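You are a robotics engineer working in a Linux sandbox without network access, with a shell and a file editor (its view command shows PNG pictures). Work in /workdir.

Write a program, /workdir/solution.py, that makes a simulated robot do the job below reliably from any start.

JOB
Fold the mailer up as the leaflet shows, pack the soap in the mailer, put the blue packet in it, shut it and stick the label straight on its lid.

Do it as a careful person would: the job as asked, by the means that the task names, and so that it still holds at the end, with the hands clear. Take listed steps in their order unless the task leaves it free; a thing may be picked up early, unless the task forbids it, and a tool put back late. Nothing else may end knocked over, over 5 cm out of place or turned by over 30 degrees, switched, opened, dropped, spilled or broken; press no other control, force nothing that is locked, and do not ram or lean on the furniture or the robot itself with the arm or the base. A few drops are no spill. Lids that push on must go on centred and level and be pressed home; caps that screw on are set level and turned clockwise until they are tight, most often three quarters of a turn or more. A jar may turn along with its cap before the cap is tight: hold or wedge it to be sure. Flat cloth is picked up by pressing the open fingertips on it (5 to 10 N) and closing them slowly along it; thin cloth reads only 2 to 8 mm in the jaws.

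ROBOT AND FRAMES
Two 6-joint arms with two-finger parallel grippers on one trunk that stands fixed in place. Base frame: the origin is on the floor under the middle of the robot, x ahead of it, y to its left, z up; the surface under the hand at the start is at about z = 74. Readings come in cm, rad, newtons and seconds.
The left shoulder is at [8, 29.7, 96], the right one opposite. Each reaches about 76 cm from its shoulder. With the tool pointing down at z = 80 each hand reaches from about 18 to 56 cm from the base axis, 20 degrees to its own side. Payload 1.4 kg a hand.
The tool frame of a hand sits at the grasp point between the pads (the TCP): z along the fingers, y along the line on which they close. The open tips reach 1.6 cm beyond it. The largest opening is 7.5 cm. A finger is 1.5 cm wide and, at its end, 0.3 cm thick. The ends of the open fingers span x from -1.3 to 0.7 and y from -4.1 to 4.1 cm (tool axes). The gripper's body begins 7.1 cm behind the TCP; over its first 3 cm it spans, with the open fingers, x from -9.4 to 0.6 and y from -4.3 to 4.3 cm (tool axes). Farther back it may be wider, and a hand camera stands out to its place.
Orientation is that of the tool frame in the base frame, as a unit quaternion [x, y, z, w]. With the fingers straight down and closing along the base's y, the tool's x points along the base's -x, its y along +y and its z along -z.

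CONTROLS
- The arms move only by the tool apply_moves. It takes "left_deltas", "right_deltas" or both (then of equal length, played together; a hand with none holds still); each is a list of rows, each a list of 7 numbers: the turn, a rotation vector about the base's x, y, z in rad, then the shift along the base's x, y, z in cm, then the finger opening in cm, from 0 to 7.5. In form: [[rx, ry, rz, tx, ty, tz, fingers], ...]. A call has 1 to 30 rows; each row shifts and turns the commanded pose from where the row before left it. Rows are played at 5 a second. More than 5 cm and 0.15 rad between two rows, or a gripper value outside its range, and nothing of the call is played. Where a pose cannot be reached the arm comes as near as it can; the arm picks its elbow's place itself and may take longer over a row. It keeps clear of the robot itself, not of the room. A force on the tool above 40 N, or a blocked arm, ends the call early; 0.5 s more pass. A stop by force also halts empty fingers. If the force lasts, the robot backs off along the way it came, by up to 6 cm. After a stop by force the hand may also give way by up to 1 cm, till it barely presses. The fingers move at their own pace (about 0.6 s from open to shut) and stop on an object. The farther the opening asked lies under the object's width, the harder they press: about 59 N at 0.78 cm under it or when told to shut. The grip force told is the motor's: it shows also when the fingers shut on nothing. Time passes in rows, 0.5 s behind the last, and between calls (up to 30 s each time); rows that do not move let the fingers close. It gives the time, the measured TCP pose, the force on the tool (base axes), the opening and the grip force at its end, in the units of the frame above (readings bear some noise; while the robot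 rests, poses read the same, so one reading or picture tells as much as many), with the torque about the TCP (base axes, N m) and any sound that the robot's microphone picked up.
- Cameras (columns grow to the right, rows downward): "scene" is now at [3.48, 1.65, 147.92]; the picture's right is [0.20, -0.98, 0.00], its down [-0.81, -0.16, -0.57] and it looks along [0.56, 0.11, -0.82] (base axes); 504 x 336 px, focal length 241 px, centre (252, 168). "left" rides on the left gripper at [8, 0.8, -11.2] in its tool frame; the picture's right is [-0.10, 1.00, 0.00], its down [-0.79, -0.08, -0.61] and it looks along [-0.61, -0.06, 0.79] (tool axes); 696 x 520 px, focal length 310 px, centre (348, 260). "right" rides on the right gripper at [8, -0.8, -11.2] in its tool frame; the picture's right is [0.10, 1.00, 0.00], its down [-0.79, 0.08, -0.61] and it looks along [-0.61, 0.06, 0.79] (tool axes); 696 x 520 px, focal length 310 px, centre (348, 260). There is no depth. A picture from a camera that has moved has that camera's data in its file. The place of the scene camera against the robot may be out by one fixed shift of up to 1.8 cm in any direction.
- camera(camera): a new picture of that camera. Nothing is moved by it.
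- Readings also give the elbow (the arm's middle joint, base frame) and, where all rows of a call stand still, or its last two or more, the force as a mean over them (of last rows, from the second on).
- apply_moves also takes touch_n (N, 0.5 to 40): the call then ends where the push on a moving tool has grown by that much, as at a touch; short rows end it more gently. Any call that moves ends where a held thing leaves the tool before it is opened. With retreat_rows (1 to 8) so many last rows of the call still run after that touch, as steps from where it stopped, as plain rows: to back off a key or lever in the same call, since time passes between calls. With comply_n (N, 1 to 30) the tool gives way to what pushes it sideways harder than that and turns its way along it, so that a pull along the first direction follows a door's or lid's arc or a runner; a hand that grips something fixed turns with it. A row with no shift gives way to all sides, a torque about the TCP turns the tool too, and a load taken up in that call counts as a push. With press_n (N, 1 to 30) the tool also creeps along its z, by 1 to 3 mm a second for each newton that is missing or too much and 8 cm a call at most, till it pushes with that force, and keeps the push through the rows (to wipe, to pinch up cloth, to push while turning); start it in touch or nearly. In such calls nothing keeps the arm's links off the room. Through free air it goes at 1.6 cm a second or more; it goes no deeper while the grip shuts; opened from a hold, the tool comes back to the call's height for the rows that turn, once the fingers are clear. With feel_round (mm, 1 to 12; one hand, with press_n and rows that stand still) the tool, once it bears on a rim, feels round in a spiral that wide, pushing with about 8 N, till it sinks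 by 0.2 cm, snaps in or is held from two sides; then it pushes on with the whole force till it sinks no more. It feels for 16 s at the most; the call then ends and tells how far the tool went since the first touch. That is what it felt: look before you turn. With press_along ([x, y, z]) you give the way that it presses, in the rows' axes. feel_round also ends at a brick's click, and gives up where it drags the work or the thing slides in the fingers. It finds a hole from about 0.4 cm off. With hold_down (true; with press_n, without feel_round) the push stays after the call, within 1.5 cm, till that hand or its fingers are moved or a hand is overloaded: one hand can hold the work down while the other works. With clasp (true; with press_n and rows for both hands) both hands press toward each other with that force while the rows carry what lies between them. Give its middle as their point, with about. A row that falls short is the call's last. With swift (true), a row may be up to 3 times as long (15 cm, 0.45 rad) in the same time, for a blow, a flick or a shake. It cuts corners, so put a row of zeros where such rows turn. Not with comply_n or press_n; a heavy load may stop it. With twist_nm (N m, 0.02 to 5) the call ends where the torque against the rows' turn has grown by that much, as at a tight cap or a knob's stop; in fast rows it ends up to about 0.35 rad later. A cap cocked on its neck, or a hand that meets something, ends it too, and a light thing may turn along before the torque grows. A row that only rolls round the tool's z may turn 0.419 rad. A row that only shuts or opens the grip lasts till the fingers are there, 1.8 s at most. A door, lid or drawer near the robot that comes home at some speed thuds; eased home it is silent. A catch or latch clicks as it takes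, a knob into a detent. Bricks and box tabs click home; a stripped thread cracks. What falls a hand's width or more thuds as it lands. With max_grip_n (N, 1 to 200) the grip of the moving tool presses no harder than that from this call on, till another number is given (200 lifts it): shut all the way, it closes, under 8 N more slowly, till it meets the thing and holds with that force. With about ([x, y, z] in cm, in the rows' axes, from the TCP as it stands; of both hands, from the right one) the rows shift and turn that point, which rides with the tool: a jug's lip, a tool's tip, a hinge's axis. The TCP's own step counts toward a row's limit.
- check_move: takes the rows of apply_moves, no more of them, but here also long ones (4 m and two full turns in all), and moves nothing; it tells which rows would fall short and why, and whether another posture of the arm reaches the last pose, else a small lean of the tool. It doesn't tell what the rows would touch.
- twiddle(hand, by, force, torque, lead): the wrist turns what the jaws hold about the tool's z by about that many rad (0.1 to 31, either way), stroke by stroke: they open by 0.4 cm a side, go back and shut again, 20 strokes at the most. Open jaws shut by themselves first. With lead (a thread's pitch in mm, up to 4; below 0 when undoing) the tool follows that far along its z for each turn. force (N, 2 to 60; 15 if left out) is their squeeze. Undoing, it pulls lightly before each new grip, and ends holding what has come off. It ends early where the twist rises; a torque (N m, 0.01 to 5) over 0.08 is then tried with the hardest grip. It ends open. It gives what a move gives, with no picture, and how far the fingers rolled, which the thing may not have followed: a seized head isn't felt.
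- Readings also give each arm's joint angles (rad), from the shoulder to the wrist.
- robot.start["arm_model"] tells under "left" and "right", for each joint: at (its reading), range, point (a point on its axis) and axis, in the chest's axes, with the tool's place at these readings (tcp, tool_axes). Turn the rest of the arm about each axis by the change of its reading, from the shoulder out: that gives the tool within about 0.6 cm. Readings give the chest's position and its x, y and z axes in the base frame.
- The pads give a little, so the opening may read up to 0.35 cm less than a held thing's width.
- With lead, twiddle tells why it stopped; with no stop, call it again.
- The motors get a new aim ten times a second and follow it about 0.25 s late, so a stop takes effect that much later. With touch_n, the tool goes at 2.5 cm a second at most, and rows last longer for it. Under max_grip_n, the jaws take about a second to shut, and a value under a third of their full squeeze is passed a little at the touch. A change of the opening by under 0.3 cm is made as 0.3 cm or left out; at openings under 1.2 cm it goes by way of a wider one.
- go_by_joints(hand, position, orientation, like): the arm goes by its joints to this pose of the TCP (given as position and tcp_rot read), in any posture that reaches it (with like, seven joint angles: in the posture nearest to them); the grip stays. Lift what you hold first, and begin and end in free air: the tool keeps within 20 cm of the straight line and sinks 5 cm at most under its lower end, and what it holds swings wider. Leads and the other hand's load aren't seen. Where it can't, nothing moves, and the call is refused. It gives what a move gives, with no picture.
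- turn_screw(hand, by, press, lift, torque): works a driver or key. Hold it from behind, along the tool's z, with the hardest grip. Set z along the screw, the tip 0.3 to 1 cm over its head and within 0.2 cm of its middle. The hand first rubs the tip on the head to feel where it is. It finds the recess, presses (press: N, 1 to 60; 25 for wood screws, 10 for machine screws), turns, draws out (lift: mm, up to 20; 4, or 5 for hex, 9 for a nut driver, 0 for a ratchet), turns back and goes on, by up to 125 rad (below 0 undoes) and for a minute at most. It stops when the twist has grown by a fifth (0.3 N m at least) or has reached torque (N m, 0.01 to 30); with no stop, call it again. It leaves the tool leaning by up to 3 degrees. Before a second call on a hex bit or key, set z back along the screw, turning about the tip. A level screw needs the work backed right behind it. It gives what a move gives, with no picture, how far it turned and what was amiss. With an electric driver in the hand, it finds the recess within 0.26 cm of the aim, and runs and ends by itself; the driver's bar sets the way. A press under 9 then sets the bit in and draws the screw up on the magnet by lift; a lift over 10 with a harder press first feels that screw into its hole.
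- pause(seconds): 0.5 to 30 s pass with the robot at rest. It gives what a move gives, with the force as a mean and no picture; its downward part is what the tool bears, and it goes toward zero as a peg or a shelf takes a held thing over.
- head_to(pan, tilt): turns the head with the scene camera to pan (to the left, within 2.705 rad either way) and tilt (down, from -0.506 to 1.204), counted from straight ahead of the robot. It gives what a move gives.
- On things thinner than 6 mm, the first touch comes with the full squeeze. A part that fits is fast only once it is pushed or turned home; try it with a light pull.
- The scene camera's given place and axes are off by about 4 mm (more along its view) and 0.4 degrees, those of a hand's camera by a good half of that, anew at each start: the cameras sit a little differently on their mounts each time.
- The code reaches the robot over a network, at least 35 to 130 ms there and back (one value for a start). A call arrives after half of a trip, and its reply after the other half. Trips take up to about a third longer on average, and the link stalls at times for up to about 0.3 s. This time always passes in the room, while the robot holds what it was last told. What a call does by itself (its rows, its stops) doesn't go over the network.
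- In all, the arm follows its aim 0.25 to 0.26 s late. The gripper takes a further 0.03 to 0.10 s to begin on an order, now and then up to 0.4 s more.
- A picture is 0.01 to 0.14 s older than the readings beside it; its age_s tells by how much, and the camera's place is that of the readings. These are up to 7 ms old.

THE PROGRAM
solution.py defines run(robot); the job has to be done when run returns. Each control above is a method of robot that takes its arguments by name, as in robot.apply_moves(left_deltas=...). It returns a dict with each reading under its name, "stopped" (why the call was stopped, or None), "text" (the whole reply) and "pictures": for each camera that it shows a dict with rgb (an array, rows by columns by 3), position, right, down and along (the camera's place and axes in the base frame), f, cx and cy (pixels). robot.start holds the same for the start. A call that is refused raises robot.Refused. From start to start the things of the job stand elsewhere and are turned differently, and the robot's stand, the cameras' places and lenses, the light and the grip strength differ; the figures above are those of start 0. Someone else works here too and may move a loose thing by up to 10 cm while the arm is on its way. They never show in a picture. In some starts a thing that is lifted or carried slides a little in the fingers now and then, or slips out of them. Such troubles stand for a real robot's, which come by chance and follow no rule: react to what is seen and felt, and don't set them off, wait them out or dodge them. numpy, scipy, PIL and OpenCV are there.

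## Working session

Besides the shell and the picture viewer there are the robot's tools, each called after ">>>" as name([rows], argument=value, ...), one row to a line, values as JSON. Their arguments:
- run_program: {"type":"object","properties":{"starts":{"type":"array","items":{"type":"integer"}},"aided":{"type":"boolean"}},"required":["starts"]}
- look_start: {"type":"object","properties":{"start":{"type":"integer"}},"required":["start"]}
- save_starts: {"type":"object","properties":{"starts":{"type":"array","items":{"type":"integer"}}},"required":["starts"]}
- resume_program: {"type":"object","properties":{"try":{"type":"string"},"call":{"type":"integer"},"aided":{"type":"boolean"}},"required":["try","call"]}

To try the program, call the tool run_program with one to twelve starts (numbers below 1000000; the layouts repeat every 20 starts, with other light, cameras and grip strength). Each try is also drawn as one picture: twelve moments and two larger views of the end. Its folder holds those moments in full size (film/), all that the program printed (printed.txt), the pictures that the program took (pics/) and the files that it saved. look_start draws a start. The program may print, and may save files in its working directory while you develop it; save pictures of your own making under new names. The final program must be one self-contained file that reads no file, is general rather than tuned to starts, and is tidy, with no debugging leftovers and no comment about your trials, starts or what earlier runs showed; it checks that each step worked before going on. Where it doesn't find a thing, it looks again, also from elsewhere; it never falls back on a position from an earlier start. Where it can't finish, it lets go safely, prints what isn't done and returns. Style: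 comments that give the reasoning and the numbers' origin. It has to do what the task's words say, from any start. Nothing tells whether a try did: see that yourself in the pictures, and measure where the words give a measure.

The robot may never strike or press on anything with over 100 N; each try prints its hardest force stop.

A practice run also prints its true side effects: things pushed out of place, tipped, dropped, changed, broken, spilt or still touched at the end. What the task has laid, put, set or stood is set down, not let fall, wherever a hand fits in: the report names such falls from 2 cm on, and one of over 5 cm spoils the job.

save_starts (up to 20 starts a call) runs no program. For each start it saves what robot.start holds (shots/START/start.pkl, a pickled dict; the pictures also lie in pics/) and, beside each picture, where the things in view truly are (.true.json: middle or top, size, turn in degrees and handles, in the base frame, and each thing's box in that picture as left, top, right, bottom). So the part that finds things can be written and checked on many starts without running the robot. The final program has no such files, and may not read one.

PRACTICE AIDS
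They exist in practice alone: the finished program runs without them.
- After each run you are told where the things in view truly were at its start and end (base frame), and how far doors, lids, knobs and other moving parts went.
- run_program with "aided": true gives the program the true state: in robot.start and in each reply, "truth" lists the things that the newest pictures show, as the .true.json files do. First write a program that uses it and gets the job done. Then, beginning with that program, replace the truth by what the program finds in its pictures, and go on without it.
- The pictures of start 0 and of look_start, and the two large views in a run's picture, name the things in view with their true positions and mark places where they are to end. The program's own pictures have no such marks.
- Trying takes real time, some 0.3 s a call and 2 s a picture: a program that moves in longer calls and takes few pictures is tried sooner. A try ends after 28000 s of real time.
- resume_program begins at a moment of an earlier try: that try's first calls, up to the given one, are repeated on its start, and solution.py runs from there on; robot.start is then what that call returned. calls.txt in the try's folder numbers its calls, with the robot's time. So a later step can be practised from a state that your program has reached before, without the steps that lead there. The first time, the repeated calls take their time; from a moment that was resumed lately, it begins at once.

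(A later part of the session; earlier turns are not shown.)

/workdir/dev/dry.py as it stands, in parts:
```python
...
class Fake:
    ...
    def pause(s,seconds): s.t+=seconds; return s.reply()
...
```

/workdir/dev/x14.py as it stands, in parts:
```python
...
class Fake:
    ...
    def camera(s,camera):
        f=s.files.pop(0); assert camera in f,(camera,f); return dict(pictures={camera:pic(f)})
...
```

```bash
cd /workdir && cat dev/x16.py; cat runs/118_start297/printed.txt; echo ------; cat runs/118_start299/printed.txt; echo -----; cat runs/118_start296/printed.txt; ls runs/119_start296; cat runs/119_start296/printed.txt; cat dev/rs
```

```text
import sys; sys.path.insert(0,'/workdir')
from solution import *
class F: start={}; Refused=Exception
rig=restore(F,'/workdir/runs/089_start117/keep_13.pkl')
print({n:(round(T[0,3]),round(T[1,3]),round(yaw_of(T))) for n,T in rig.sites.items()})
fr=rig.blocks['feeder'].frame; print('feeder',fr[:3,3],yaw_of(fr),'mailer',rig.mailer['x'],rig.mailer['y'],rig.mailer['yaw'],lower_finger(rig))
right=rig.right; height=SIZES['feeder'][2]
def rooms(way):
    others=arm_balls(rig.left,rig.rest_pose(rig.left),0); R=[]
    for k,(T,g) in enumerate(way):
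        R.append((10*right.slack(T)-.8,f'slack{k}'))
        for name,gap in rig.gaps(right,arm_balls(right,T,g),rig.mailer,others).items():
            al=TOUCHING if name in PANELS or name=='table' else -0.8*(name in rig.blocks)
            R.append(((gap+al).min(),f'{name}{k}'))
    return min(R)
def best():
    lid=rig.mailer.frame@ON_LID; label=rig.blocks['feeder'].frame@inv(FEEDER_FROM_LABEL); out=[]
    for skew,slope in product(range(-15,46,10),range(45,76,5)):
        grip=LabelGrip(lower_finger(rig),lower_finger(rig)*skew); hook,_,peel=grip.peeling(slope)
        a=rooms(placed(label@shift(z=height),right,[hook[0],peel[-1]])); b=rooms(placed(lid,right,grip.laying()))
        out.append((round(min(a,b)[0],2),skew,slope,round(a[0],1),a[1],round(b[0],1),b[1]))
    return sorted(out)[::-1][:3]
for x,y,yaw in((38.8,9.5,-91),(39.3,9.3,-91),(39,12,-91),(42,9.5,-91),(36,9.5,-91),(39,9.5,-97),(39,9.5,-85)):
    rig.mailer=rig.mailer.changed(dict(x=x,y=y,yaw=yaw)); print(x,y,yaw,best()[:2])
Trouble in packing the soap: the soap slipped out of the fingers.
Trouble in laying the label on the lid: no room for the right hand.
Trouble in laying the label on the lid: no room for the right hand.
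The label lies 0.4 cm from its place, turned by 1.0 degrees.
The mailer is folded, packed, shut and labelled.
------
Trouble in laying the label on the lid: the label stayed on the feeder.
Trouble in laying the label on the lid: the label stayed on the feeder.
The label lies 0.1 cm from its place, turned by 0.0 degrees.
The mailer is folded, packed, shut and labelled.
-----
Trouble in laying the label on the lid: the right hand was stopped.
Trouble in laying the label on the lid: the label stayed on the feeder.
The label lies 0.1 cm from its place, turned by 1.0 degrees.
The mailer is folded, packed, shut and labelled.
calls.txt
film
film.png
pics
printed.txt
solution.py
stopped in row 8 (right hand): the force on the tool passed its limit at 61 N (the readings are from after the stop); the commanded pose is now the measured one
[('right_position', [29.24, -42.14, 84.71]), ('right_tcp_rot', [-0.667, 0.7, -0.229, 0.111]), ('right_ft_force', [-3.5, 0.9, 6.0]), ('right_mean force', [-4.55, 3.98, 9.2]), ('right_wrist_torque', [0.04, 0.02, 0.07]), ('right_finger_gap', 0.04), ('right_grasp_force', 16.6), ('right_joint angles', [-0.298, -0.323, 0.0, 2.826, 0.126, 1.6, -1.829])]
[('label', [32.2, -42.3, 82.6], -96.0, 0), ('label feeder', [36.1, -42.7, 77.7], -96.0, 0)]
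#!/usr/bin/env python3
"""rs RUN:START:K ... ["py line" ...]: build for resuming; prints try and call"""
import sys,re,pickle,subprocess
fs=[];ls=[]
for a in sys.argv[1:]:
    if re.fullmatch(r'\d+:\d+:\w+',a):
        r,s,k=a.split(':'); f=f'/workdir/runs/{int(r):03d}_start{s}/keep_{k}.pkl'; fs.append(f); print(f'{int(r):03d}_start{s}',pickle.load(open(f,'rb'))['n'])
    else: ls.append(a)
subprocess.run(['/workdir/dev/mk.sh',f'RESUME={fs}',*ls])
```

```bash
cd /workdir && cat dev/lib/e_rig.py
```

```text
# --------------------------------------------------------------------------- moving

def hand(x, y, z, yaw=0, lean=0, pitch=0, gap=0, tip=0.0, finger=0, up=0.0):
    """A (pose, gap) for the right hand that has a point of its fingers at x, y, z.

    Unturned, it points down, closes along x and has its camera toward -y. lean tilts the wrist
    along the closing line and pitch toward the camera. The point lies tip along the fingertips'
    edge and up over it: midway between the pads, or on that of finger +1 or -1.
    """
    T = shift(x, y, z) @ rz(yaw) @ ry(lean) @ rx(pitch) @ rz(90) @ DOWN
    return T @ shift(-tip, finger * gap / 2, up - TIP), gap


def moved(T, grip):
    return T @ grip[0], grip[1]


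def drawn_back(grip, distance):
    return grip[0] @ shift(z=-distance), grip[1]


def mirrored(arm, T):
    """Poses are written for the right hand; the left takes their mirror image."""
    return T if arm.side < 0 else np.diag([-1, 1, 1, 1]) @ T @ np.diag([1, -1, 1, 1])


def placed(frame, arm, way):
    return [(None if T is None else frame @ mirrored(arm, T), gap) for T, gap in way]


STAY = (None, None)
DETOURS = ((0, 0, 6), (0, 7, 3), (-5, 0, 5), (0, 0, 14), (0, 12, 10), (-7, 8, 8), (0, 0, 21), (0, 20, 6),
           (-4, 14, 18), (-12, 0, 14), (0, 12, 0), (6, 8, 0))       # ahead, outward and up
LEVEL_DETOURS = tuple(product((-15, -12.5, -10, -5, 0), (0, 8, 16, 24, 32)))
MORE_DETOURS = tuple(product((-15, -10, -5, 0), (-8, 0, 8, 16), (2, 9, 16)))
PANS = (0.1, 0.5, -0.35)    # the head's usual turn, and those for another look


class Rig:
    """The robot, moved and read in true (calibrated) coordinates."""

    def __init__(self, robot):
        self.robot = robot
        self.left, self.right = Arm("left", robot.start), Arm("right", robot.start)
        self.arms = self.left, self.right
        self.reply = robot.start
        self.scene_fix = np.eye(4)
        self.pan = None
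        self.mailer = None          # the latest estimate of its state
        self.clicks = 0             # how many have been heard
        self.blocks = {}            # other things to keep clear of
        self.table = None           # the outline of the table top
        self.packed = {}            # the goods that are in the mailer, in its frame
        self.label_grip = None      # how the right hand holds the label, while it does
        self.sites = {}             # where the mailer is to lie for each stage

    def note(self, reply):
        self.reply = reply
        self.clicks += reply["text"].count("click")
        for arm in self.arms:
            arm.take_reading(reply)
        return reply

    def steps(self, ways, speed):
        """For each arm, the (reading, gap) that it is to have after each row.

        The arms pass their (pose, gap) waypoints in step; None keeps what went before. speed is
        in cm a second; a hand turns 3 degrees in the time that it goes 1 cm.
        """
        steps = {arm: [] for arm in ways}
        last = {arm: (arm.command, arm.gap_command) for arm in ways}
        for k in range(max(map(len, ways.values()))):
            legs, count = {}, 1
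            for arm, way in ways.items():
                T, gap = way[k] if k < len(way) else (None, None)
                A, B = last[arm][0], last[arm][0] if T is None else arm.to_reading(T)
                last[arm] = B, last[arm][1] if gap is None else float(gap)
                legs[arm] = A, B
                d, w = map(np.linalg.norm, step_between(A, B))
                count = max(count, int(np.ceil(max(d / min(speed / 5, 4.0),
                                                   w / min(np.radians(3 * speed / 5), 0.13)))))
            for arm, (A, B) in legs.items():
                steps[arm] += [(blend(A, B, (i + 1) / count), last[arm][1]) for i in range(count)]
        return steps

    def follow(self, ways, speed=10.0, **options):
        """Play the waypoints. Returns why the robot stopped early, or None."""
        steps = self.steps(ways, speed)
        while any(steps.values()):
            for arm, ahead in steps.items():
                starts = [arm.command] + [T for T, _ in ahead]
                options[arm.name + "_deltas"] = [
                    [*np.concatenate(step_between(A, B)[::-1]).tolist(), gap]
                    for A, (B, gap) in zip(starts, ahead[:30])]
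            stopped = self.note(self.robot.apply_moves(**options))["stopped"]
            row = re.search(r"row (\d+)", stopped or "")
            played = max(int(row[1]), 1) if row else 30
            for arm in self.arms:
                if stopped and arm not in steps:        # a stop makes both hands aim at where they are
                    steps[arm] = [(arm.command, arm.gap_command)] * len(steps[self.other(arm)])
            for arm, ahead in steps.items():
                arm.command, arm.gap_command = ahead[:played][-1]
                steps[arm] = ahead[played:]
                if stopped:
                    if steps[arm]:      # first make up what the hand was behind
                        steps[arm][:0] = [(blend(arm.reading, arm.command, t), arm.gap_command) for t in (0.6, 1)]
                    arm.command = arm.reading.copy()
            # Card that slides off a pushing finger is reported as a held thing that got away.
            if stopped and "left the tool" not in stopped:
                return stopped
        return None

    def go(self, arm, T=None, gap=None, speed=10.0, **options):
        return self.follow({arm: [(T, gap)]}, speed, **options)

    def feel(self, arm, T, force, speed):
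        """Go toward T until the hand meets something. Returns whether it did.

        The joints' friction can pass for a touch, so only a second stop at the same place counts.
        """
        last = None
        for _ in range(8):
            if not self.go(arm, T, speed=speed, touch_n=force):
                return False
            if last is not None and np.linalg.norm(arm.reading[:3, 3] - last) < 0.15:
                break
            last = arm.reading[:3, 3]
        return True

    def push(self, arm, way, speed=8.0):
        """Follow the waypoints against a load, aiming ahead by what the soft wrist gives sideways."""
        for T, gap in way:
            for _ in range(4):
                give = at(inv(arm.here) @ arm.aim, FINGERTIP)[:2]
                if self.go(arm, T @ shift(*np.clip(give, -4, 4)), gap, speed):      # 4 cm are about 18 N
                    raise Failed(f"the {arm.name} hand was stopped")
                short = np.linalg.norm(at(arm.here, FINGERTIP) - at(T, FINGERTIP))
                if short < 0.6:
                    break
            if short > 1.5:
                return False
        return True

    def settle(self, arm, T, within=0.08):
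        """In free air: take out what friction and sag leave between the aim and the tool."""
        for _ in range(3):
            if np.linalg.norm(at(arm.here, FINGERTIP) - at(T, FINGERTIP)) < within:
                break
            arm.command = blend(arm.command, arm.reading, 0.7)
            self.go(arm, T)

    def swing(self, arm, T, gap=None, start=None):
        """Waypoints to T along which the joints turn evenly, and so stay within their ranges."""
        a = arm.joints(arm.command) if start is None else arm.motor_joints(start)
        b = arm.motor_joints(T)
        count = int(np.abs((b - a) * [1.2, 1.2, 1, 1, 1, 0.8]).max() / 0.1) + 1
        return [(arm.to_true(arm.frames(a + (b - a) * (k + 1) / count)[-1]), gap)
                for k in range(count)]

    def other(self, arm):
        return self.right if arm is self.left else self.left

    def gaps(self, arm, balls, mailer=None, others=None):
        """name -> each ball's distance from that part of the room.

        mailer and others (the other arm's balls) stand in for how these are now.
        """
        other, mailer = self.other(arm), mailer or self.mailer
        if others is None:
            others = arm_balls(other, other.here, other.gap)
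        gaps = {name: block.gaps(balls) for name, block in self.blocks.items()}
        gaps["table"] = balls[:, 2] - balls[:, 3] - TABLE
        # The robot holds a hand back when it comes within about 2 cm of the robot's own parts.
        gaps["trunk"] = TRUNK.gaps(balls) - 2.0
        gaps["arm"] = ball_gaps(balls, others) - 2.0
        if mailer is not None:
            gaps.update(panel_gaps(mailer, balls))
        return gaps

    def choose(self, arm, options, mailers=(), beside=()):
        """The way, out of (cost, way) options, that best keeps its distance and stays in reach.

        mailers are the mailer's states along the way (or, for one pose, while the hand stays
        there), and beside is the other arm's way. The fingertips are meant to touch.
        """
        other = self.other(arm)
        others = np.vstack([arm_balls(other, T, gap) for T, gap in beside or [(self.rest_pose(other), 0)]])
        mailers = list(mailers) or [self.mailer]
        best, chosen = -np.inf, None
        for cost, way in sorted(options, key=lambda option: option[0]):
            room = min([2.0] + [10 * arm.slack(T) - 0.8 for T, _ in way])
            for k in range(max(len(way), len(mailers))):
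                if room - cost <= best:
                    break
                balls = arm_balls(arm, *way[min(k, len(way) - 1)])
                for name, gap in self.gaps(arm, balls, mailers[min(k, len(mailers) - 1)], others).items():
                    allowance = TOUCHING if name in PANELS or name == "table" else -0.8 * (name in self.blocks)
                    room = min(room, (gap + allowance).min())
            if room - cost > best and room > -0.6:
                best, chosen = room - cost, way
        if chosen is None:
            raise Failed(f"no room for the {arm.name} hand")
        return chosen

    def over_table(self, points):
        """How far the outermost of the points is within the table's edge."""
        return min(cv2.pointPolygonTest(self.table, (float(x), float(y)), True) for x, y, _ in points)

    def clearance(self, arm, balls):
        return min(gap.min() for gap in self.gaps(arm, balls).values())

    def route(self, arm, goal, gap, detours=DETOURS):
        """Waypoints of a short way to goal that keeps clear of everything known."""
        start, gaps = arm.aim, {arm.gap} if len(arm.load) else {gap, arm.gap_command}

        def balls(T):
            return np.vstack([arm_balls(arm, T, g) for g in gaps] + [as_balls(at(T, arm.load))])

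        for name, room in self.gaps(arm, arm_balls(arm, goal, gap)).items():
            if room.min() < -0.7:
                raise Failed(f"the {name} is in the {arm.name} hand's way")
        ends = [(T[:3, 3], self.clearance(arm, balls(T))) for T in (start, goal)]

        def shortfall(T):
            """By how much the hand is too near to something: 2 cm are wanted, but less near the ends."""
            wanted = min([2.0] + [room - 0.2 + 0.15 * np.linalg.norm(T[:3, 3] - p) for p, room in ends])
            return wanted - self.clearance(arm, balls(T))

        def leg(A, B):
            """The waypoints, and the worst shortfall along them."""
            way = self.swing(arm, B, gap, A)
            last, worst = A, 0.0
            for T, _ in way:
                last, worst = T, max(worst, shortfall(blend(last, T, 0.5)), shortfall(T))
                if worst > 1:
                    break
            return way, worst

        # The shortest path by poses round the ends and the middle; a leg is checked once it is on it.
        poses = [shift(x, y * arm.side, z) @ blend(start, goal, t) for t in (0, 0.5, 1) for x, y, z in detours]
        poses += [shift(x, y * arm.side) @ goal for x, y in LEVEL_DETOURS if len(arm.load)]
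        poses = [start, goal] + [T for T in poses + [self.rest_pose(arm)]
                                 if arm.slack(T) > 0.02 and shortfall(T) < 1]
        places = np.array([T[:3, 3] for T in poses])
        lengths, legs = cdist(places, places) + 2, {}
        if len(arm.load):       # what is carried is kept low and well over the table, in case it slips
            lengths += [8 * max(p[2] - places[:2, 2].max(), 5 - self.over_table([p]), 0) for p in places]
        while True:
            total, before = dijkstra(lengths, indices=0, return_predecessors=True)
            if np.isinf(total[1]):
                if detours is DETOURS:
                    return self.route(arm, goal, gap, DETOURS + MORE_DETOURS)
                raise Failed(f"no free way for the {arm.name} hand")
            path = [(before[1], 1)]
            while path[0][0]:
                path.insert(0, (before[path[0][0]], path[0][0]))
            if all(pair in legs for pair in path):
                return [waypoint for pair in path for waypoint in legs[pair]]
            for a, b in set(path) - set(legs):
                legs[a, b], worst = leg(poses[a], poses[b])
                lengths[a, b] += 50 * worst if worst <= 1 else np.inf

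    def travel(self, arm, T, gap=None, speed=22.0):
        """Go through free air to T."""
        if arm.slack(T) < 0:
            raise Failed(f"a place is out of the {arm.name} hand's reach")
        gap = arm.gap_command if gap is None else gap
        try:
            way = self.route(arm, T, gap)
        except Failed:
            other = self.other(arm)
            if other.anchor is not None:
                raise
            self.follow({other: self.route(other, self.rest_pose(other), other.gap_command)}, speed)
            way = self.route(arm, T, gap)
        if self.follow({arm: way}, speed):
            raise Failed(f"the {arm.name} hand was stopped on its way")
        if np.linalg.norm(arm.command[:3, 3] - arm.reading[:3, 3]) > 0.4:
            # Pressing, and rows that fall short, shift the robot's own count of the command.
            arm.command = arm.reading.copy()
            self.go(arm, T)

    def work_frame(self, arm):
        return self.mailer.frame if arm.anchor is None else arm.anchor

    def engage(self, arm):
        """From now on the hand is at work on the mailer as it now lies."""
        arm.anchor = self.mailer.frame

    def approach(self, arm, grip):
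        """Travel to a pose given in the mailer's frame."""
        self.travel(arm, *placed(self.mailer.frame, arm, [grip])[0])

    def move(self, arm, way, speed=6.0, **options):
        """Play waypoints given in the mailer's frame."""
        if self.follow({arm: placed(self.work_frame(arm), arm, way)}, speed, **options):
            raise Failed(f"the {arm.name} hand was stopped")

    def pinch(self, arm, force, what):
        """Shut the fingers on card."""
        self.move(arm, [(None, 0)] * 5, max_grip_n=force)
        if arm.gap < CARD / 2:
            raise Failed(f"the {what} was missed")

    def carry(self, arm, grip, site):
        """Take the mailer to a site by the hand that grips it."""
        other, mailer = self.other(arm), self.mailer.moved(site @ inv(arm.anchor) @ self.mailer.frame)
        gaps = self.gaps(other, arm_balls(other, other.here, other.gap), mailer,
                         arm_balls(arm, *placed(site, arm, [grip])[0]))
        if min(gap.min() for gap in gaps.values()) < 1:
            self.rest(other)
        self.mailer, arm.anchor = mailer, site
        self.move(arm, [grip], 8)
        if arm.gap < CARD / 2:
            raise Failed("the mailer slipped out of the fingers")

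    def fingertip(self, arm, tip=0.0, finger=0):
        """Where a fingertip is, in the terms of hand()."""
        return at(mirrored(arm, inv(self.work_frame(arm)) @ arm.here), [tip, -finger * arm.gap / 2, TIP])

    def press(self, arm, force):
        """Press straight down, and go on pressing while the other hand works. The arm gives 1 cm under 20 to 60 N."""
        for _ in range(12):
            if arm.force[2] > force - 2:
                break
            if self.follow({arm: [(shift(z=(arm.force[2] - force - 3) / 70) @ arm.aim, None), STAY]}, 1):
                raise Failed(f"the {arm.name} hand was stopped as it pressed")
        self.engage(arm)

    def lift_off(self, arm, height=3.0):
        self.go(arm, shift(z=height) @ arm.aim)
        arm.command, arm.anchor = arm.reading.copy(), None

    def rest(self, arm):
        if not alike(arm.here, self.rest_pose(arm), 4, 15):
            self.travel(arm, self.rest_pose(arm))

    def wait(self, seconds=0.5):
        self.note(self.robot.pause(seconds=seconds))

    def view(self, picture, camera):
        view = View(picture, camera, self.mailer.frame[:3, 3] if self.mailer else (40, 0, TABLE))
        if self.table is not None:
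            view.keep_to(self.table)
        return view

    def look(self, arm):
        picture = self.robot.camera(camera=arm.name)["pictures"][arm.name]
        reading = camera_pose(picture) @ inv(arm.mount)
        view = self.view(picture, arm.camera_at(reading))
        view.reading = reading
        return view

    def overview(self, pan=PANS[0]):
        if pan != self.pan:
            self.note(self.robot.head_to(pan=pan, tilt=1.05))
            self.pan = pan
        picture = self.robot.camera(camera="scene")["pictures"]["scene"]
        return self.view(picture, camera_pose(picture) @ self.scene_fix)

    def expect(self, angles):
        self.mailer = self.mailer.changed(angles)

    def views(self):
        """Pictures of the mailer, from the head and from each hand that has it before its camera."""
        views = [self.overview()]
        for arm in self.arms:
            x, y, z = at(inv(arm.camera_at(arm.reading)), self.mailer.frame[:3, 3])
            # A hand that presses hard bends its camera off the place that is read.
            if np.hypot(x, y) < 1.1 * z < 50 and np.linalg.norm(arm.force) < 15:
                views.append(self.look(arm))
        return views

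    def see(self, loose=(), guesses=({},)):
        """Look where the mailer is now, and how the creases named in loose stand.

        guesses are the ways in which it may differ from what is expected; the best fit counts.
        """
        spreads = {"x": 1.0, "y": 1.0, "yaw": 4.0, **dict.fromkeys(loose, 6.0)}
        views = self.views()
        fits = [fit_mailer(views, self.mailer.changed(guess), spreads) for guess in guesses]
        if min(misfit(views[0], fit) for fit in fits) > 0.06:       # it may have been moved
            fits += [fit_mailer(views, search_mailer(views[0], self.mailer.changed(guess)), spreads)
                     for guess in guesses]
        # The first guess is the likeliest; another has to fit better by 3 square cm.
        best = fits[np.argmax([agreement(views, fit) + 3 * (k % len(guesses) == 0) for k, fit in enumerate(fits)])]
        if misfit(views[0], best) > 0.25:
            raise Failed("the mailer does not look as it should")
        self.mailer = best
        return best

    def rest_pose(self, arm):
        """High and to the side: clear of the table's things and of the scene camera's view."""
        return shift(22, 52 * arm.side, 96) @ rz(50 * arm.side) @ DOWN


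# --------------------------------------------------------------------------- calibration

def looking(arm, R, eye):
    """The tool's pose, turned as R, that has its camera at eye."""
    return shift(*eye - at(R, arm.mount[:3, 3])) @ R


def calibration_poses(arm, target, count):
    """Tool poses whose camera looks at the target, with wrist postures as unlike as can be."""
    rng = np.random.default_rng(0)
    options = []
    for _ in range(1500):
        R = rz(rng.uniform(-180, 180)) @ rx(rng.uniform(-35, 35)) @ ry(rng.uniform(-35, 25)) @ DOWN
        sight = R[:3, :3] @ unit([-0.4, 0, 0.92])       # the middle of what the fingers leave free
        T = looking(arm, R, target - rng.uniform(22, 32) * sight)
        hand = at(T, [[0, 0, 0], [10, 0, -12], [-9, 0, -8], [-4, 0, -20]])
        # Over the label feeder, and short of the leaflet that stands behind the blank.
        if T[2, 3] > TABLE + 11 and hand[:, 0].max() < 54 and hand[:, 0].min() > 20 \
                and sight[2] < -0.65 and arm.slack(T) > 0.2:
            options.append(T)
    if len(options) < count:
        raise Failed("the mailer lies out of the hands' reach")
    postures = np.array([arm.joints(T) * [1.5, 1, 1, 1.5, 1.5, 0.7] for T in options])
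    chosen = [int(np.argmax([T[2, 3] - 10 * T[2, 2] for T in options]))]
    while len(chosen) < count:
        chosen.append(int(np.linalg.norm(postures[:, None] - postures[chosen], axis=2).min(1).argmax()))
    return [options[k] for k in sorted(chosen, key=lambda k: postures[k, 5])]


def fit_errors(arms, shots, mailer):
    """Fit the arms' errors and the blank's place to camera poses measured against the blank.

    Each shot is (arm, tool reading, camera pose in the blank's frame, weights). Returns the
    blank and how badly each shot fits.
    """
    def unpack(v):
        errors = {arm: v[3 + 15 * k:18 + 15 * k] * Arm.SPREAD for k, arm in enumerate(arms)}
        return errors, Mailer(mailer["x"] + 3 * v[0], mailer["y"] + 3 * v[1], mailer["yaw"] + 3 * v[2])

    def misses(v):
        errors, blank = unpack(v)
        rows = []
        for arm, reading, camera, weights in shots:
            d, w = step_between(np.eye(4), inv(blank.frame @ camera) @ arm.camera_at(reading, errors[arm]))
            rows.append(weights @ np.r_[d, np.degrees(w)])
        return np.array(rows)

    v = np.concatenate([np.zeros(3)] + [arm.error / Arm.SPREAD for arm in arms])
    v = least_squares(lambda v: np.r_[misses(v).ravel(), v], v, max_nfev=5).x
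    errors, blank = unpack(v)
    for arm in arms:
        arm.error = errors[arm]
    return blank, np.sqrt((misses(v) ** 2).mean(1))


def sight_blank(rig):
    """A view from the head, and the flat blank as that view has it."""
    for pan in PANS:
        scene = rig.overview(pan)
        scene.keep_to(table_outline(scene))
        blank = find_blank(scene)
        if blank is not None:
            return scene, fit_mailer([scene], blank, dict(x=1, y=1, yaw=3))
    raise Failed("no flat mailer is in sight")


def calibrate(rig):
    """Find the flat blank and use it as a target to learn where hands and cameras truly are."""
    rig.scene_fix = np.eye(4)
    for arm in rig.arms:
        arm.error = np.zeros(15)
    rig.follow({arm: rig.swing(arm, rig.rest_pose(arm), 0) for arm in rig.arms}, 22)
    scene, first = sight_blank(rig)
    blank, shots = first, []
    for arm in rig.arms:
        for T in calibration_poses(arm, at(blank.frame, [0, 4, 0]), 7):
            rig.follow({arm: rig.swing(arm, T) + [STAY] * 2}, 22)
            view = rig.look(arm)
            weights = locate_camera(view, blank, (40, 25, 12, 5, 3))
            if weights is not None:
                shots.append((arm, view.reading, inv(blank.frame) @ view.camera, weights))
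                if sum(shot[0] is arm for shot in shots) == 1:
                    blank, _ = fit_errors(rig.arms, shots, blank)
        rig.follow({arm: rig.swing(arm, rig.rest_pose(arm))}, 22)
    if not alike(sight_blank(rig)[1].frame, first.frame, 0.3, 1):
        raise Failed("the blank was moved during the calibration")
    blank, misses = fit_errors(rig.arms, shots, blank)
    while misses.max() > 3:         # three times what the arm's own scatter explains
        del shots[misses.argmax()]
        blank, misses = fit_errors(rig.arms, shots, blank)
    if any(sum(shot[0] is arm for shot in shots) < 4 for arm in rig.arms):
        raise Failed("the hands' cameras did not see the blank well")
    told = scene.camera
    locate_camera(scene, blank, (8, 4, 3))
    rig.scene_fix = inv(told) @ scene.camera
    return blank
```

```bash
cd /workdir && grep -n "stop" runs/118_start296/calls.txt | tail -8 | cut -c1-300; wc -l runs/118_start299/calls.txt; tail -130 runs/118_start299/calls.txt | cut -c1-170 | head -90; ls runs/118_start299/pics | tail -40 | grep png
```

```text
647 runs/118_start299/calls.txt
518 909.0 s apply_moves
519 910.3 s apply_moves
520 911.5 s apply_moves
521 912.8 s apply_moves
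522 918.5 s pause
523 921.2 s apply_moves
524 926.4 s apply_moves
525 927.3 s apply_moves
526 927.4 s camera
527 927.6 s camera
528 934.0 s apply_moves
529 934.1 s camera
530 934.4 s camera
531 934.6 s camera
532 941.9 s apply_moves
533 942.1 s camera
534 943.2 s apply_moves
535 943.3 s camera
536 946.7 s apply_moves
537 949.4 s apply_moves
538 953.4 s apply_moves
539 959.6 s apply_moves
540 966.5 s apply_moves
541 968.0 s apply_moves
542 968.1 s camera
543 968.4 s camera
544 970.0 s apply_moves
545 973.6 s apply_moves
546 980.4 s apply_moves
547 981.9 s apply_moves
548 988.1 s apply_moves
549 988.3 s camera
550 988.6 s camera
551 988.8 s camera
552 996.0 s apply_moves
553 996.1 s camera
554 997.7 s apply_moves
555 997.8 s camera
556 1001.2 s apply_moves
557 1003.6 s apply_moves
558 1007.7 s apply_moves
559 1013.9 s apply_moves
560 1020.7 s apply_moves
561 1022.2 s apply_moves
562 1022.4 s camera
563 1022.6 s camera
564 1024.2 s apply_moves
565 1027.8 s apply_moves
566 1034.6 s apply_moves
567 1036.1 s apply_moves
568 1042.3 s apply_moves
569 1042.4 s camera
570 1042.7 s camera
571 1043.0 s camera
572 1050.2 s apply_moves
573 1050.3 s camera
574 1051.8 s apply_moves
575 1052.0 s camera
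576 1055.3 s apply_moves
577 1057.6 s apply_moves
578 1061.7 s apply_moves
579 1067.9 s apply_moves
580 1074.7 s apply_moves
581 1076.2 s apply_moves
582 1077.1 s apply_moves
583 1077.2 s camera
584 1077.5 s camera
585 1077.7 s camera
586 1077.9 s camera
587 1079.2 s apply_moves
588 1081.5 s apply_moves
589 1085.2 s apply_moves
590 1086.8 s apply_moves
591 1088.4 s apply_moves
592 1089.6 s apply_moves
593 1090.9 s apply_moves
594 1092.5 s apply_moves
595 1093.8 s apply_moves
596 1094.8 s apply_moves
597 1096.0 s apply_moves
598 1097.0 s apply_moves
599 1098.1 s apply_moves
600 1099.1 s apply_moves
601 1100.2 s apply_moves
602 1101.5 s apply_moves
603 1104.5 s apply_moves
604 1105.7 s apply_moves
605 1107.1 s apply_moves
606 1114.1 s apply_moves
607 1115.5 s apply_moves
588_right.png
595_left.png
596_scene.png
602_scene.png
603_scene.png
604_scene.png
606_right.png
608_right.png
616_left.png
617_scene.png
618_left.png
619_right.png
643_scene.png
644_left.png
646_scene.png
647_scene.png
676_scene.png
677_left.png
679_scene.png
680_scene.png
```

```bash
cd /workdir && ls runs/118_start299/pics | grep png | tail -42 | tr '\n' ' '; cat dev/pp.py; grep -n "FEEDER\|^LABEL\|^TIP\|^TOE\|FINGERTIP =" dev/lib/*.py | head -20
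```

```text
534_left.png 535_right.png 536_scene.png 537_left.png 538_right.png 541_scene.png 542_left.png 543_scene.png 544_left.png 559_scene.png 560_left.png 562_scene.png 563_scene.png 564_scene.png 566_right.png 568_right.png 575_left.png 576_scene.png 582_scene.png 583_scene.png 584_scene.png 586_right.png 588_right.png 595_left.png 596_scene.png 602_scene.png 603_scene.png 604_scene.png 606_right.png 608_right.png 616_left.png 617_scene.png 618_left.png 619_right.png 643_scene.png 644_left.png 646_scene.png 647_scene.png 676_scene.png 677_left.png 679_scene.png 680_scene.png #!/usr/bin/env python3
"""pp.py RUNDIR n n ... [cCOLS] [sSIZE]: tile raw pictures"""
import sys,glob,numpy as np,cv2
d=sys.argv[1]; A=sys.argv[2:]; opt=lambda c,v:next((int(a[1:]) for a in A if a[0]==c),v)
S=opt('s',500); C=opt('c',3); ims=[]
for n in [int(a) for a in A if a.isdigit()]:
    f=glob.glob(f'/workdir/runs/{d}/pics/{n:03d}_*.png')[0]; im=cv2.imread(f)
    if 'scene' in f: im=im[60:285,130:430]
    else: im=im[::-1,::-1]
    im=cv2.resize(im,(S,S*3//4),interpolation=cv2.INTER_CUBIC); cv2.putText(im,f.split('/')[-1][:-4],(2,14),0,.5,(0,255,255),1); ims.append(im)
ims+=[0*ims[0]]*(-len(ims)%C if len(ims)>C else 0)
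cv2.imwrite('/workdir/v/a.png',np.vstack([np.hstack(ims[k:k+C]) for k in range(0,len(ims),C)]))
dev/lib/a_geom.py:115:TIP = 1.6               # the fingertips' reach beyond the TCP
dev/lib/a_geom.py:116:FINGERTIP = TIP * UP
dev/lib/d_things.py:5:LABEL = (5.0, 7.5)
dev/lib/d_things.py:6:FEEDER_FROM_LABEL = shift(y=4.56)       # the label's barcode end juts out 2.4 cm over the feeder
dev/lib/d_things.py:58:    label, top = grid.draw(rectangle(LABEL, -0.3)), grid.draw(at(FEEDER_FROM_LABEL, rectangle(SIZES["feeder"], -0.3)))
dev/lib/d_things.py:65:    return on_table(*place) @ FEEDER_FROM_LABEL if score > 0.78 else None
dev/lib/f_tray.py:447:TIPPED = 14                 # how far the mailer is tipped to get a finger under a flat side
dev/lib/g_pack.py:334:    label = rig.blocks["feeder"].frame @ inv(FEEDER_FROM_LABEL)
dev/lib/g_pack.py:349:        rig.blocks["feeder"].frame = label @ FEEDER_FROM_LABEL
```

```bash
cd /workdir && python3 dev/pp.py 118_start299 566 568 575 576 586 588 595 608 616 c3 s520
```

```text
(no output)
```

View /workdir/v/a.png

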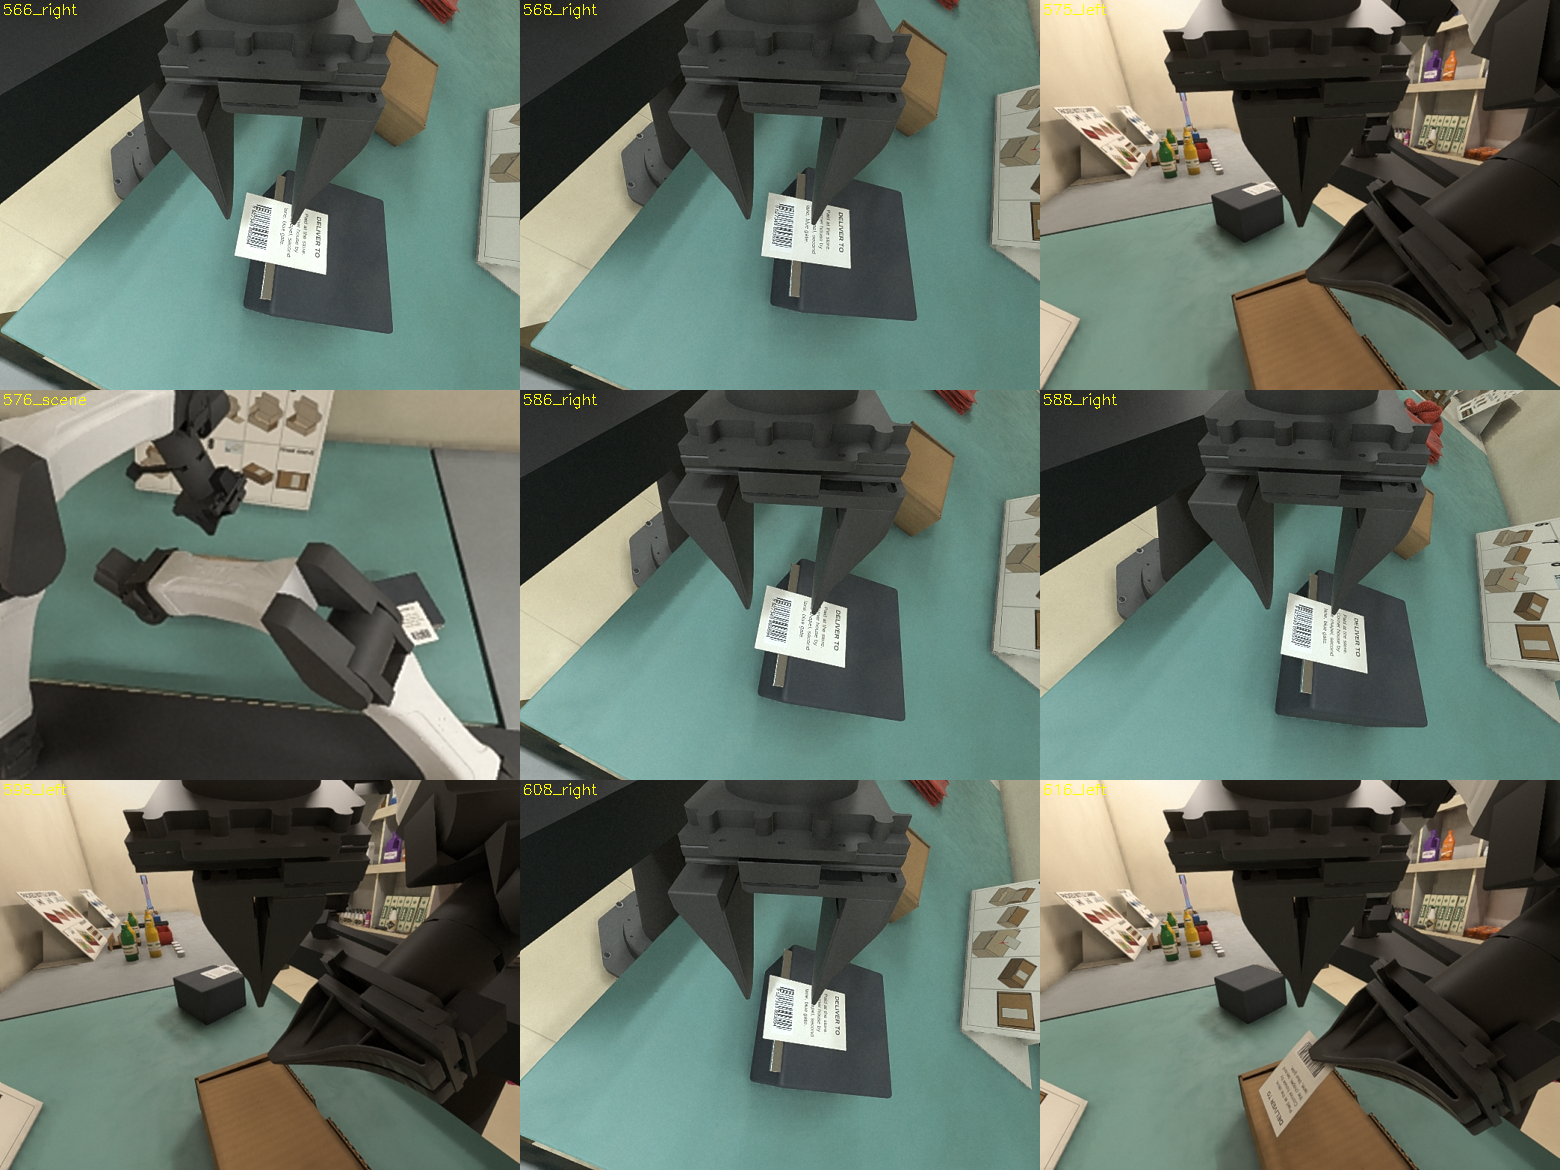

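```bash
cd /workdir && cat > solution.py <<'EOF'
import numpy as np
def run(robot):
    s = robot.start
    print(s.get("stopped"), s["text"][:900])
    r = robot.camera(camera="right")
    robot.camera(camera="scene")
    r = robot.pause(seconds=0.5)
    for t in r.get("truth", []):
        if "label" in t.get("name", ""): print(t)
EOF
cat dev/dbg.py | head -120
```

```text
# ======== DEBUG ========
import pickle, os, time, sys, traceback
np.set_printoptions(precision=2,suppress=True,linewidth=220)
TIPS=False; DRY=False; RESUME=None; UNTIL=99; LAST={}; SEEN=set(); PATCH=None
def log(*a):
    a=[round(float(x),2) if isinstance(x,(float,np.floating)) else x for x in a]
    if DRY: return print(*a) if '!!' in str(a[0]) or DRY>1 else None
    with open('log.txt','a') as f: print(*a,file=f)
TN={'front wall':'front','back wall':'back','lid':'lid','tuck flap':'tuck'}
for _s,_t in(('right','+'),('left','-')):
    for _a,_b in(('front ear','front ear'),('back ear','back ear'),('lid wing','wing'),('outer wall','side'),('wall top','rim'),('inner wall','inner')): TN[_s+' '+_a]=_b+_t
def truth(reply):
    o={}; piv={}
    for t in reply.get('truth',[]):
        if t['name']=='mailer': o.update(x=t['centre'][0],y=t['centre'][1],yaw=t['yaw'],tilt=t['tilt'],z=round(t['centre'][2]-74.15,2))
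        elif t['name'][7:] in TN: o[TN[t['name'][7:]]]=t['now']; piv[TN[t['name'][7:]]]=t['pivot']
    if 'x' in o and len(piv)>3 and o['tilt']<2:
        pl=Mailer(0,0,0).changed({k:o[k] for k in piv}).placements(); A=[[0,0]]; B=[[o['x'],o['y']]]
        for k,p in piv.items():
            par,h,_=PANELS[k]; q=par; ok=True
            while q!='floor': ok&=q in piv; q=PANELS[q][0]
            if ok: A.append(at(pl[par],h[:3,3]+[0,15.435 if 'wing' in k else 7.8 if 'back ear' in k else -7.8 if 'front ear' in k else 0,0])[:2]); B.append(p[:2])
        A=np.array(A)@[1,1j]; B=np.array(B)@[1,1j]; r=np.sum((B-B.mean())*np.conj(A-A.mean()))+150*np.exp(1j*np.radians(o['yaw'])); r/=abs(r); c=B.mean()-r*A.mean()
        o.update(x=c.real,y=c.imag,yaw=np.degrees(np.angle(r)))
    return o
def ab(k): return k.replace('front ear','fe').replace('back ear','be')
def fmt(st): return ' '.join(f'{ab(k)}={v:.1f}' if k in('x','y','z','yaw') else f'{ab(k)}={v:.0f}' for k,v in sorted(st.items(),key=lambda kv:(kv[0] not in('x','y','yaw'),kv[0])) if abs(v)>(0.25 if k=='z' else 2.5) or k in('x','y'))
def where(skip=('follow','go','move','travel','approach','push','feel','settle','see','views','<listcomp>','look','overview','<lambda>','rep','where','carry','pinch','press','lift_off','rest','choose','wait')):
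    f=sys._getframe(1); via=''
    while f.f_code.co_name in skip: via=f.f_code.co_name; f=f.f_back
    return f'{f.f_code.co_name}:{f.f_lineno-f.f_code.co_firstlineno} {via}'
def others(reply):
    return {t['name'].replace('blue ','').replace('label f','f'):(*t['centre'],t['yaw'],t['tilt']) for t in reply.get('truth') or [] if t['name'] in('soap','blue packet','label','label feeder')}
def changes(L):
    t=truth(L); c={k:v for k,v in t.items() if abs(v-LAST.get(k,0))>(0.35 if k in'xyz' else 1.9)}; LAST.update(c)
    o={k:v for k,v in others(L).items() if np.abs((np.array(v)-LAST.get(k,0))*[1,1,1,.15,.1]).max()>0.35}; LAST.update(o)
    return [f'{ab(k)}={v:.1f}' if k in'xyz' else f'{ab(k)}={v:.0f}' for k,v in c.items()]+[k+'='+','.join(f'{x:g}' for x in v) for k,v in o.items()]
def rep(rig,*arms):
    L=rig.reply; s=''
    if 'push' in where() and not DRY and TIPS:
        s+=' tip'+','.join(f'{x:.1f}' for x in rig.fingertip(arms[0]))+' hold'+','.join(f'{x:.1f}' for x in rig.fingertip(rig.other(arms[0])))
        s+=''.join(' piv'+','.join(f'{x:.1f}' for x in at(inv(arms[0].anchor),t['pivot'])) for t in L.get('truth',[]) if t['name']=='mailer tuck flap')
    for a in arms:
        d,w=step_between(a.command,a.reading); s+=' '+a.name[0].upper()
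        if np.abs(d).max()>0.35: s+=' e'+','.join(f'{x:.1f}' for x in d)
        if np.abs(a.force).max()>3.5: s+=' F'+','.join(f'{x:.0f}' for x in a.force)
        if abs(a.gap-a.gap_command)>0.12: s+=f' g{a.gap}'
    log(f"{L.get('time'):.0f} {where()}{s} |",*changes(L))
class Spy:
    def __init__(s,robot,n=0): s._r=robot; s.start=robot.start; s.Refused=robot.Refused; s.n=n; s.cam={}
    def __getattr__(s,k):
        f=getattr(s._r,k)
        def g(**kw):
            s.n+=1; r=f(**kw)
            if k=='camera': s.cam=r
            for l in r['text'].split('\n'):
                if l and not l.startswith(('left_','right_','left ','right ','time','chest','head','stops so far')) and k!='camera' and 'changed by as much' not in l:
                    key=re.sub(r'[\d.]+','',l)[:60]; log('   TEXT',l[:70] if key in SEEN else l[:260]); SEEN.add(key)
            return r
        return g
def keep(rig,k):
    d={a:b for a,b in rig.__dict__.items() if a not in('robot','left','right','arms','mailer','blocks','reply','packed')}
    pickle.dump(dict(n=rig.robot.n,d=d,packed={k:(b.frame,b.size) for k,b in rig.packed.items()},ms=rig.mailer and rig.mailer.state,blocks={k:(b.frame,b.size) for k,b in rig.blocks.items()},reply={k:v for k,v in rig.reply.items() if k!='pictures'},arms={a.name:dict(a.__dict__) for a in rig.arms}),open(f'keep_{k}.pkl','wb'))
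def restore(robot,path):
    d=pickle.load(open(path,'rb'))
    rig=Rig.__new__(Rig); rig.label_grip=None; rig.__dict__.update(d['d']); rig.packed={k:Block(*v) for k,v in d.get('packed',{}).items()}; rig.robot=Spy(robot,d['n']); rig.reply=d['reply']; rig.mailer=Mailer(0,0,0).changed(d['ms']) if d['ms'] else None; rig.blocks={k:Block(*v) for k,v in d['blocks'].items()}
    rig.left,rig.right=rig.arms=Arm.__new__(Arm),Arm.__new__(Arm)
    for a,n in zip(rig.arms,('left','right')): a.__dict__.update(d['arms'][n])
    for k,b in rig.blocks.items():
        if b.size[2]==27: rig.blocks[k]=Block(b.frame@shift(y=-b.size[1]/2)@rx(-18)@shift(y=b.size[1]/2),(*b.size[:2],30))
    return rig
def near(rig,arm,T,gap,n=3,skip=()):
    g=rig.gaps(arm,arm_balls(arm,T,gap)); B=np.vstack([HAND_BALLS,np.full((10,5),-30)])
    return f'slack {arm.slack(T):.2f} '+' '.join(f"{ab(k)}:{g[k].min():.1f}@{B[g[k].argmin(),0]:.0f},{TIP-B[g[k].argmin(),2]:.0f}" for k in sorted(g,key=lambda k:g[k].min()) [:n+len(skip)] if k not in skip)
_R={k:getattr(Rig,k) for k in('follow','see','look','overview','wait')}
def follow(s,ways,speed=10.0,**o):
    for arm,way in ways.items():
        worst=(9,'')
        for T,g in way:
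            if T is None: continue
            g=arm.gap_command if g is None else g
            G=s.gaps(arm,arm_balls(arm,T,g)); G['table']=G['table'][len(HAND_BALLS)-24:]; G['trunk']=G['trunk']+.5; G['arm']=G['arm']+1
            for k in G:
                if k not in PANELS and not(k=='arm' and len(ways)>1): worst=min(worst,(G[k].min(),k))
            worst=min(worst,(10*arm.slack(T),'slack'))
        if worst[0]<0: log(f'   !! {arm.name} {worst[1]} {worst[0]:.1f}',where())
    r=_R['follow'](s,ways,speed,**o); rep(s,*ways); return r
def wait(s,seconds=.5): _R['wait'](s,seconds); rep(s)
def store(rig,v,tag):
    pickle.dump(dict(png=cv2.imencode('.png',v.rgb.astype(np.uint8))[1],camera=v.camera,f=v.f,cx=v.centre[0]+.5,cy=v.centre[1]+.5,truth=rig.robot.cam.get('truth'),ms=rig.mailer and rig.mailer.state,table=rig.table,where=where(('store','look','overview','see','views','<lambda>'))),open(f'view_{rig.robot.n:03d}_{tag}.pkl','wb'))
    VIEWS.append((v,rig.robot.cam,f'{rig.robot.n}{tag[0]}')); return v
VIEWS=[]
def look(s,arm): return store(s,_R['look'](s,arm),arm.name)
def overview(s,pan=PANS[0]): return store(s,_R['overview'](s,pan),'scene')
def see(s,loose=(),guesses=({},)):
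    VIEWS.clear(); t0=time.process_time()
    try: return _R['see'](s,loose,guesses)
    finally:
        pickle.dump(([v[2] for v in VIEWS],list(loose),list(guesses),s.mailer.state,where()),open('sees.pkl','ab'))
        t=truth(VIEWS[0][1]); t['rock']=t.get('tilt',0); m=s.mailer
        keys=['x','y','yaw',*dict.fromkeys([*loose,*(k for g in guesses for k in g)])]
        log(f'   SEE {where()[:-4]}',','.join(v[2] for v in VIEWS),*[f'{ab(k)}={m[k]:.{int(k in "xy")}f}'+(f'({wrap(m[k]-t[k]):+.{int(k in ("x","y","yaw"))}f})' if k in t and 'x' in t else '') for k in keys],f'mis={misfit(VIEWS[0][0],m):.3f} {time.process_time()-t0:.0f}s |',*changes(VIEWS[0][1]))
for _f in(follow,see,look,overview,wait): setattr(Rig,_f.__name__,_f)
def _found(f):
    def g(view,*a,**k):
        r=f(view,*a,**k); log('   FIND',f.__name__[5:],a[0] if a and isinstance(a[0],str) else '',VIEWS[-1][2] if VIEWS else '',getattr(view,'score',0),None if r is None else np.round([r[0,3],r[1,3],yaw_of(r)],1),'|',*(changes(VIEWS[-1][1]) if VIEWS else ())); return r
    return g
def attempt(rig,name,step):
    k=[n for n,_ in STEPS].index(name)
    for t in range(1 if DRY else TRIES):
        if not DRY: keep(rig,f'{k}'+'bcdefg'[:t][-1:])
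        log(f'STEP {k} {name} call {rig.robot.n} t={rig.reply["time"]:.0f} real={time.time()-T0:.0f}')
        try:
            step(rig); log('DONE',fmt({a:b for a,b in LAST.items() if np.isscalar(b)})); return True
        except (Failed,rig.robot.Refused) as why:
            log('!! TROUBLE',k,why,[f'{f.name}' for f in traceback.extract_tb(sys.exc_info()[2])[1:]],fmt({a:b for a,b in LAST.items() if np.isscalar(b)}))
            let_go(rig)
    return False
```

>>> resume_program(try="118_start299", call=537, aided=true)

```text
start 299: the program ran to its end; ended at 951 s after 3 calls; force stops 0; side effects: pk label is still touched; picture: runs/120_start299/film.png
truly, at the start (base frame, cm): mailer middle [37.3, -0.4, 74.1], turned -142.0 degrees; soap middle [53.5, 24.1, 74.9], turned 136.0 degrees; mailer inside top [37.6, -0.7, 74.3], turned -142.0 degrees; blue packet middle [31.6, 21.1, 74.8], turned 125.0 degrees; label middle [33.5, -31.4, 81.5], turned -70.0 degrees; mailer right back ear middle [33.1, -13.3, 74.1], turned to 0.0 degrees (shut 90.0, open 0.0); mailer right outer wall middle [27.8, -7.7, 74.1], turned to -0.0 degrees (shut 90.0, open 0.0); mailer right wall top middle [25.5, -9.5, 74.1], turned to -0.0 degrees (shut 90.0, open 0.0); mailer right inner wall middle [23.2, -11.3, 74.1], turned to 0.0 degrees (shut 90.0, open 0.0); mailer right lid wing middle [38.8, -18.8, 74.1], turned to 0.0 degrees (shut 90.0, open 0.0); mailer back wall middle [42.1, -6.5, 74.1], turned to -0.0 degrees (shut 90.0, open 0.0); mailer right front ear middle [23.8, -1.1, 74.1], turned to -0.0 degrees (shut 90.0, open 0.0); label feeder middle [37.8, -29.9, 77.7], turned -70.0 degrees; mailer front wall middle [32.6, 5.8, 74.1], turned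 to 0.0 degrees (shut 90.0, open 0.0); mailer lid middle [46.8, -12.6, 74.1], turned to -0.0 degrees (shut 90.0, open 0.0); mailer left front ear middle [41.5, 12.6, 74.1], turned to -0.0 degrees (shut 90.0, open 0.0)
truly, at the end (base frame, cm): mailer middle [41.1, 5.3, 74.1], turned -91.0 degrees; soap middle [41.2, 7.4, 75.2], turned 89.0 degrees; mailer inside top [41.5, 5.3, 74.3], turned -91.0 degrees; blue packet middle [40.8, 0.4, 75.1], turned 177.0 degrees; label middle [34.2, -31.5, 81.9], turned -70.0 degrees; label feeder middle [37.8, -29.9, 77.7], turned -70.0 degrees; folded red t-shirt middle [41.9, 60.5, 77.1], turned -89.0 degrees; folded red t-shirt middle [42.2, 60.9, 75.0], turned -91.0 degrees; mailer right front ear middle [38.0, -3.6, 76.7], turned to 89.4 degrees (shut 90.0, open 0.0); mailer right wall top middle [41.0, -3.7, 79.5], turned to 81.1 degrees (shut 90.0, open 0.0); mailer right outer wall middle [40.9, -4.0, 76.8], turned to 89.5 degrees (shut 90.0, open 0.0); mailer right inner wall middle [41.0, -3.3, 77.0], turned to 98.0 degrees (shut 90.0, open 0.0); mailer right lid wing middle [41.0, -2.9, 77.3], turned to 88.8 degrees (shut 90.0, open 0.0); mailer right back ear middle [43.8, -3.7, 76.6], turned to 89.5 degrees (shut 90.0, open 0.0); mailer front wall middle [35.9, 5.4, 76.8], turned to 89.3 degrees (shut 90.0, open 0.0); mailer tuck flap middle [36.2, 5.4, 76.7], turned to 88.3 degrees (shut 90.0, open 0.0)
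truly, parts that move: mailer right back ear turns from 90 (shut) to 0 (open) degrees: 0 at the start, -8.3 to 138 on the way, 89.5 at the end; mailer right outer wall turns from 90 (shut) to 0 (open) degrees: -0 at the start, -0 to 90.5 on the way, 89.5 at the end; mailer right wall top turns from 90 (shut) to 0 (open) degrees: -0 at the start, -0.2 to 95.6 on the way, 81.1 at the end; mailer right inner wall turns from 90 (shut) to 0 (open) degrees: 0 at the start, 0 to 106.2 on the way, 98 at the end; mailer right lid wing turns from 90 (shut) to 0 (open) degrees: 0 at the start, 0 to 146.5 on the way, 88.8 at the end; mailer back wall turns from 90 (shut) to 0 (open) degrees: -0 at the start, -0 to 91.5 on the way, 91.2 at the end; mailer right front ear turns from 90 (shut) to 0 (open) degrees: -0 at the start, -11.5 to 142.6 on the way, 89.4 at the end; mailer front wall turns from 90 (shut) to 0 (open) degrees: 0 at the start, 0 to 141.9 on the way, 89.3 at the end
None time: 949.4
left_position: [23.82, 52.25, 96.07]
left_tcp_rot: [-0.429, 0.903, -0.021, 0.03]
left_ft_force: [0.4, 0.1, -0.1]
left_mean force: [0.21, 0.06, 0.14]
left_wrist_torque: [-0.02, 0.0, -0.04]
left_finger_gap: 0.0
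left_grasp_force: 24.9
left_joint angles: [-0.927, 0.187, 0.0, 1.693, 1.227, 1.504, -0.038]
left_elbow: [10.1, 35.5, 121.91]
right_position: [30.27, -32.76, 84.09]
right_tcp_rot: [0.757, -0.603, 0.241, -0.069]
right_ft_force: [-9.1, 1.7, 12.6]
right_mean force: [-4.9, 1.78, 8.11]
right_wrist_torque: [0.22, -0.14, 0.06]
right_finger_gap: 0.82
right_grasp_force: 29.6
right_joint angles: [0.274, -0.248, 0.0, 2.82, 0.159, 1.876, -1.587]
right_elbow: [1.69, -31.18, 121.62]
right joints allow a turn about the tool's z of: [4.014, -0.349]
chest position: [-0.02, 0.02, 96.01]
chest axes: [[1.0, 0.0, 0.0004], [0.0, 1.0, -0.0002], [-0.0004, 0.0002, 1.0]]
head pan, tilt: [0.098, 1.
{'name': 'label', 'centre': [34.2, -31.5, 81.9], 'size': [5.0, 7.5, 0.0], 'yaw': -70.0, 'tilt': 0, 'foot_top_z': [81.5, 82.3]}
{'name': 'label feeder', 'centre': [37.8, -29.9, 77.7], 'size': [12.0, 11.8, 7.5], 'yaw': -70.0, 'tilt': 0, 'foot_top_z': [74.0, 81.5]}
```

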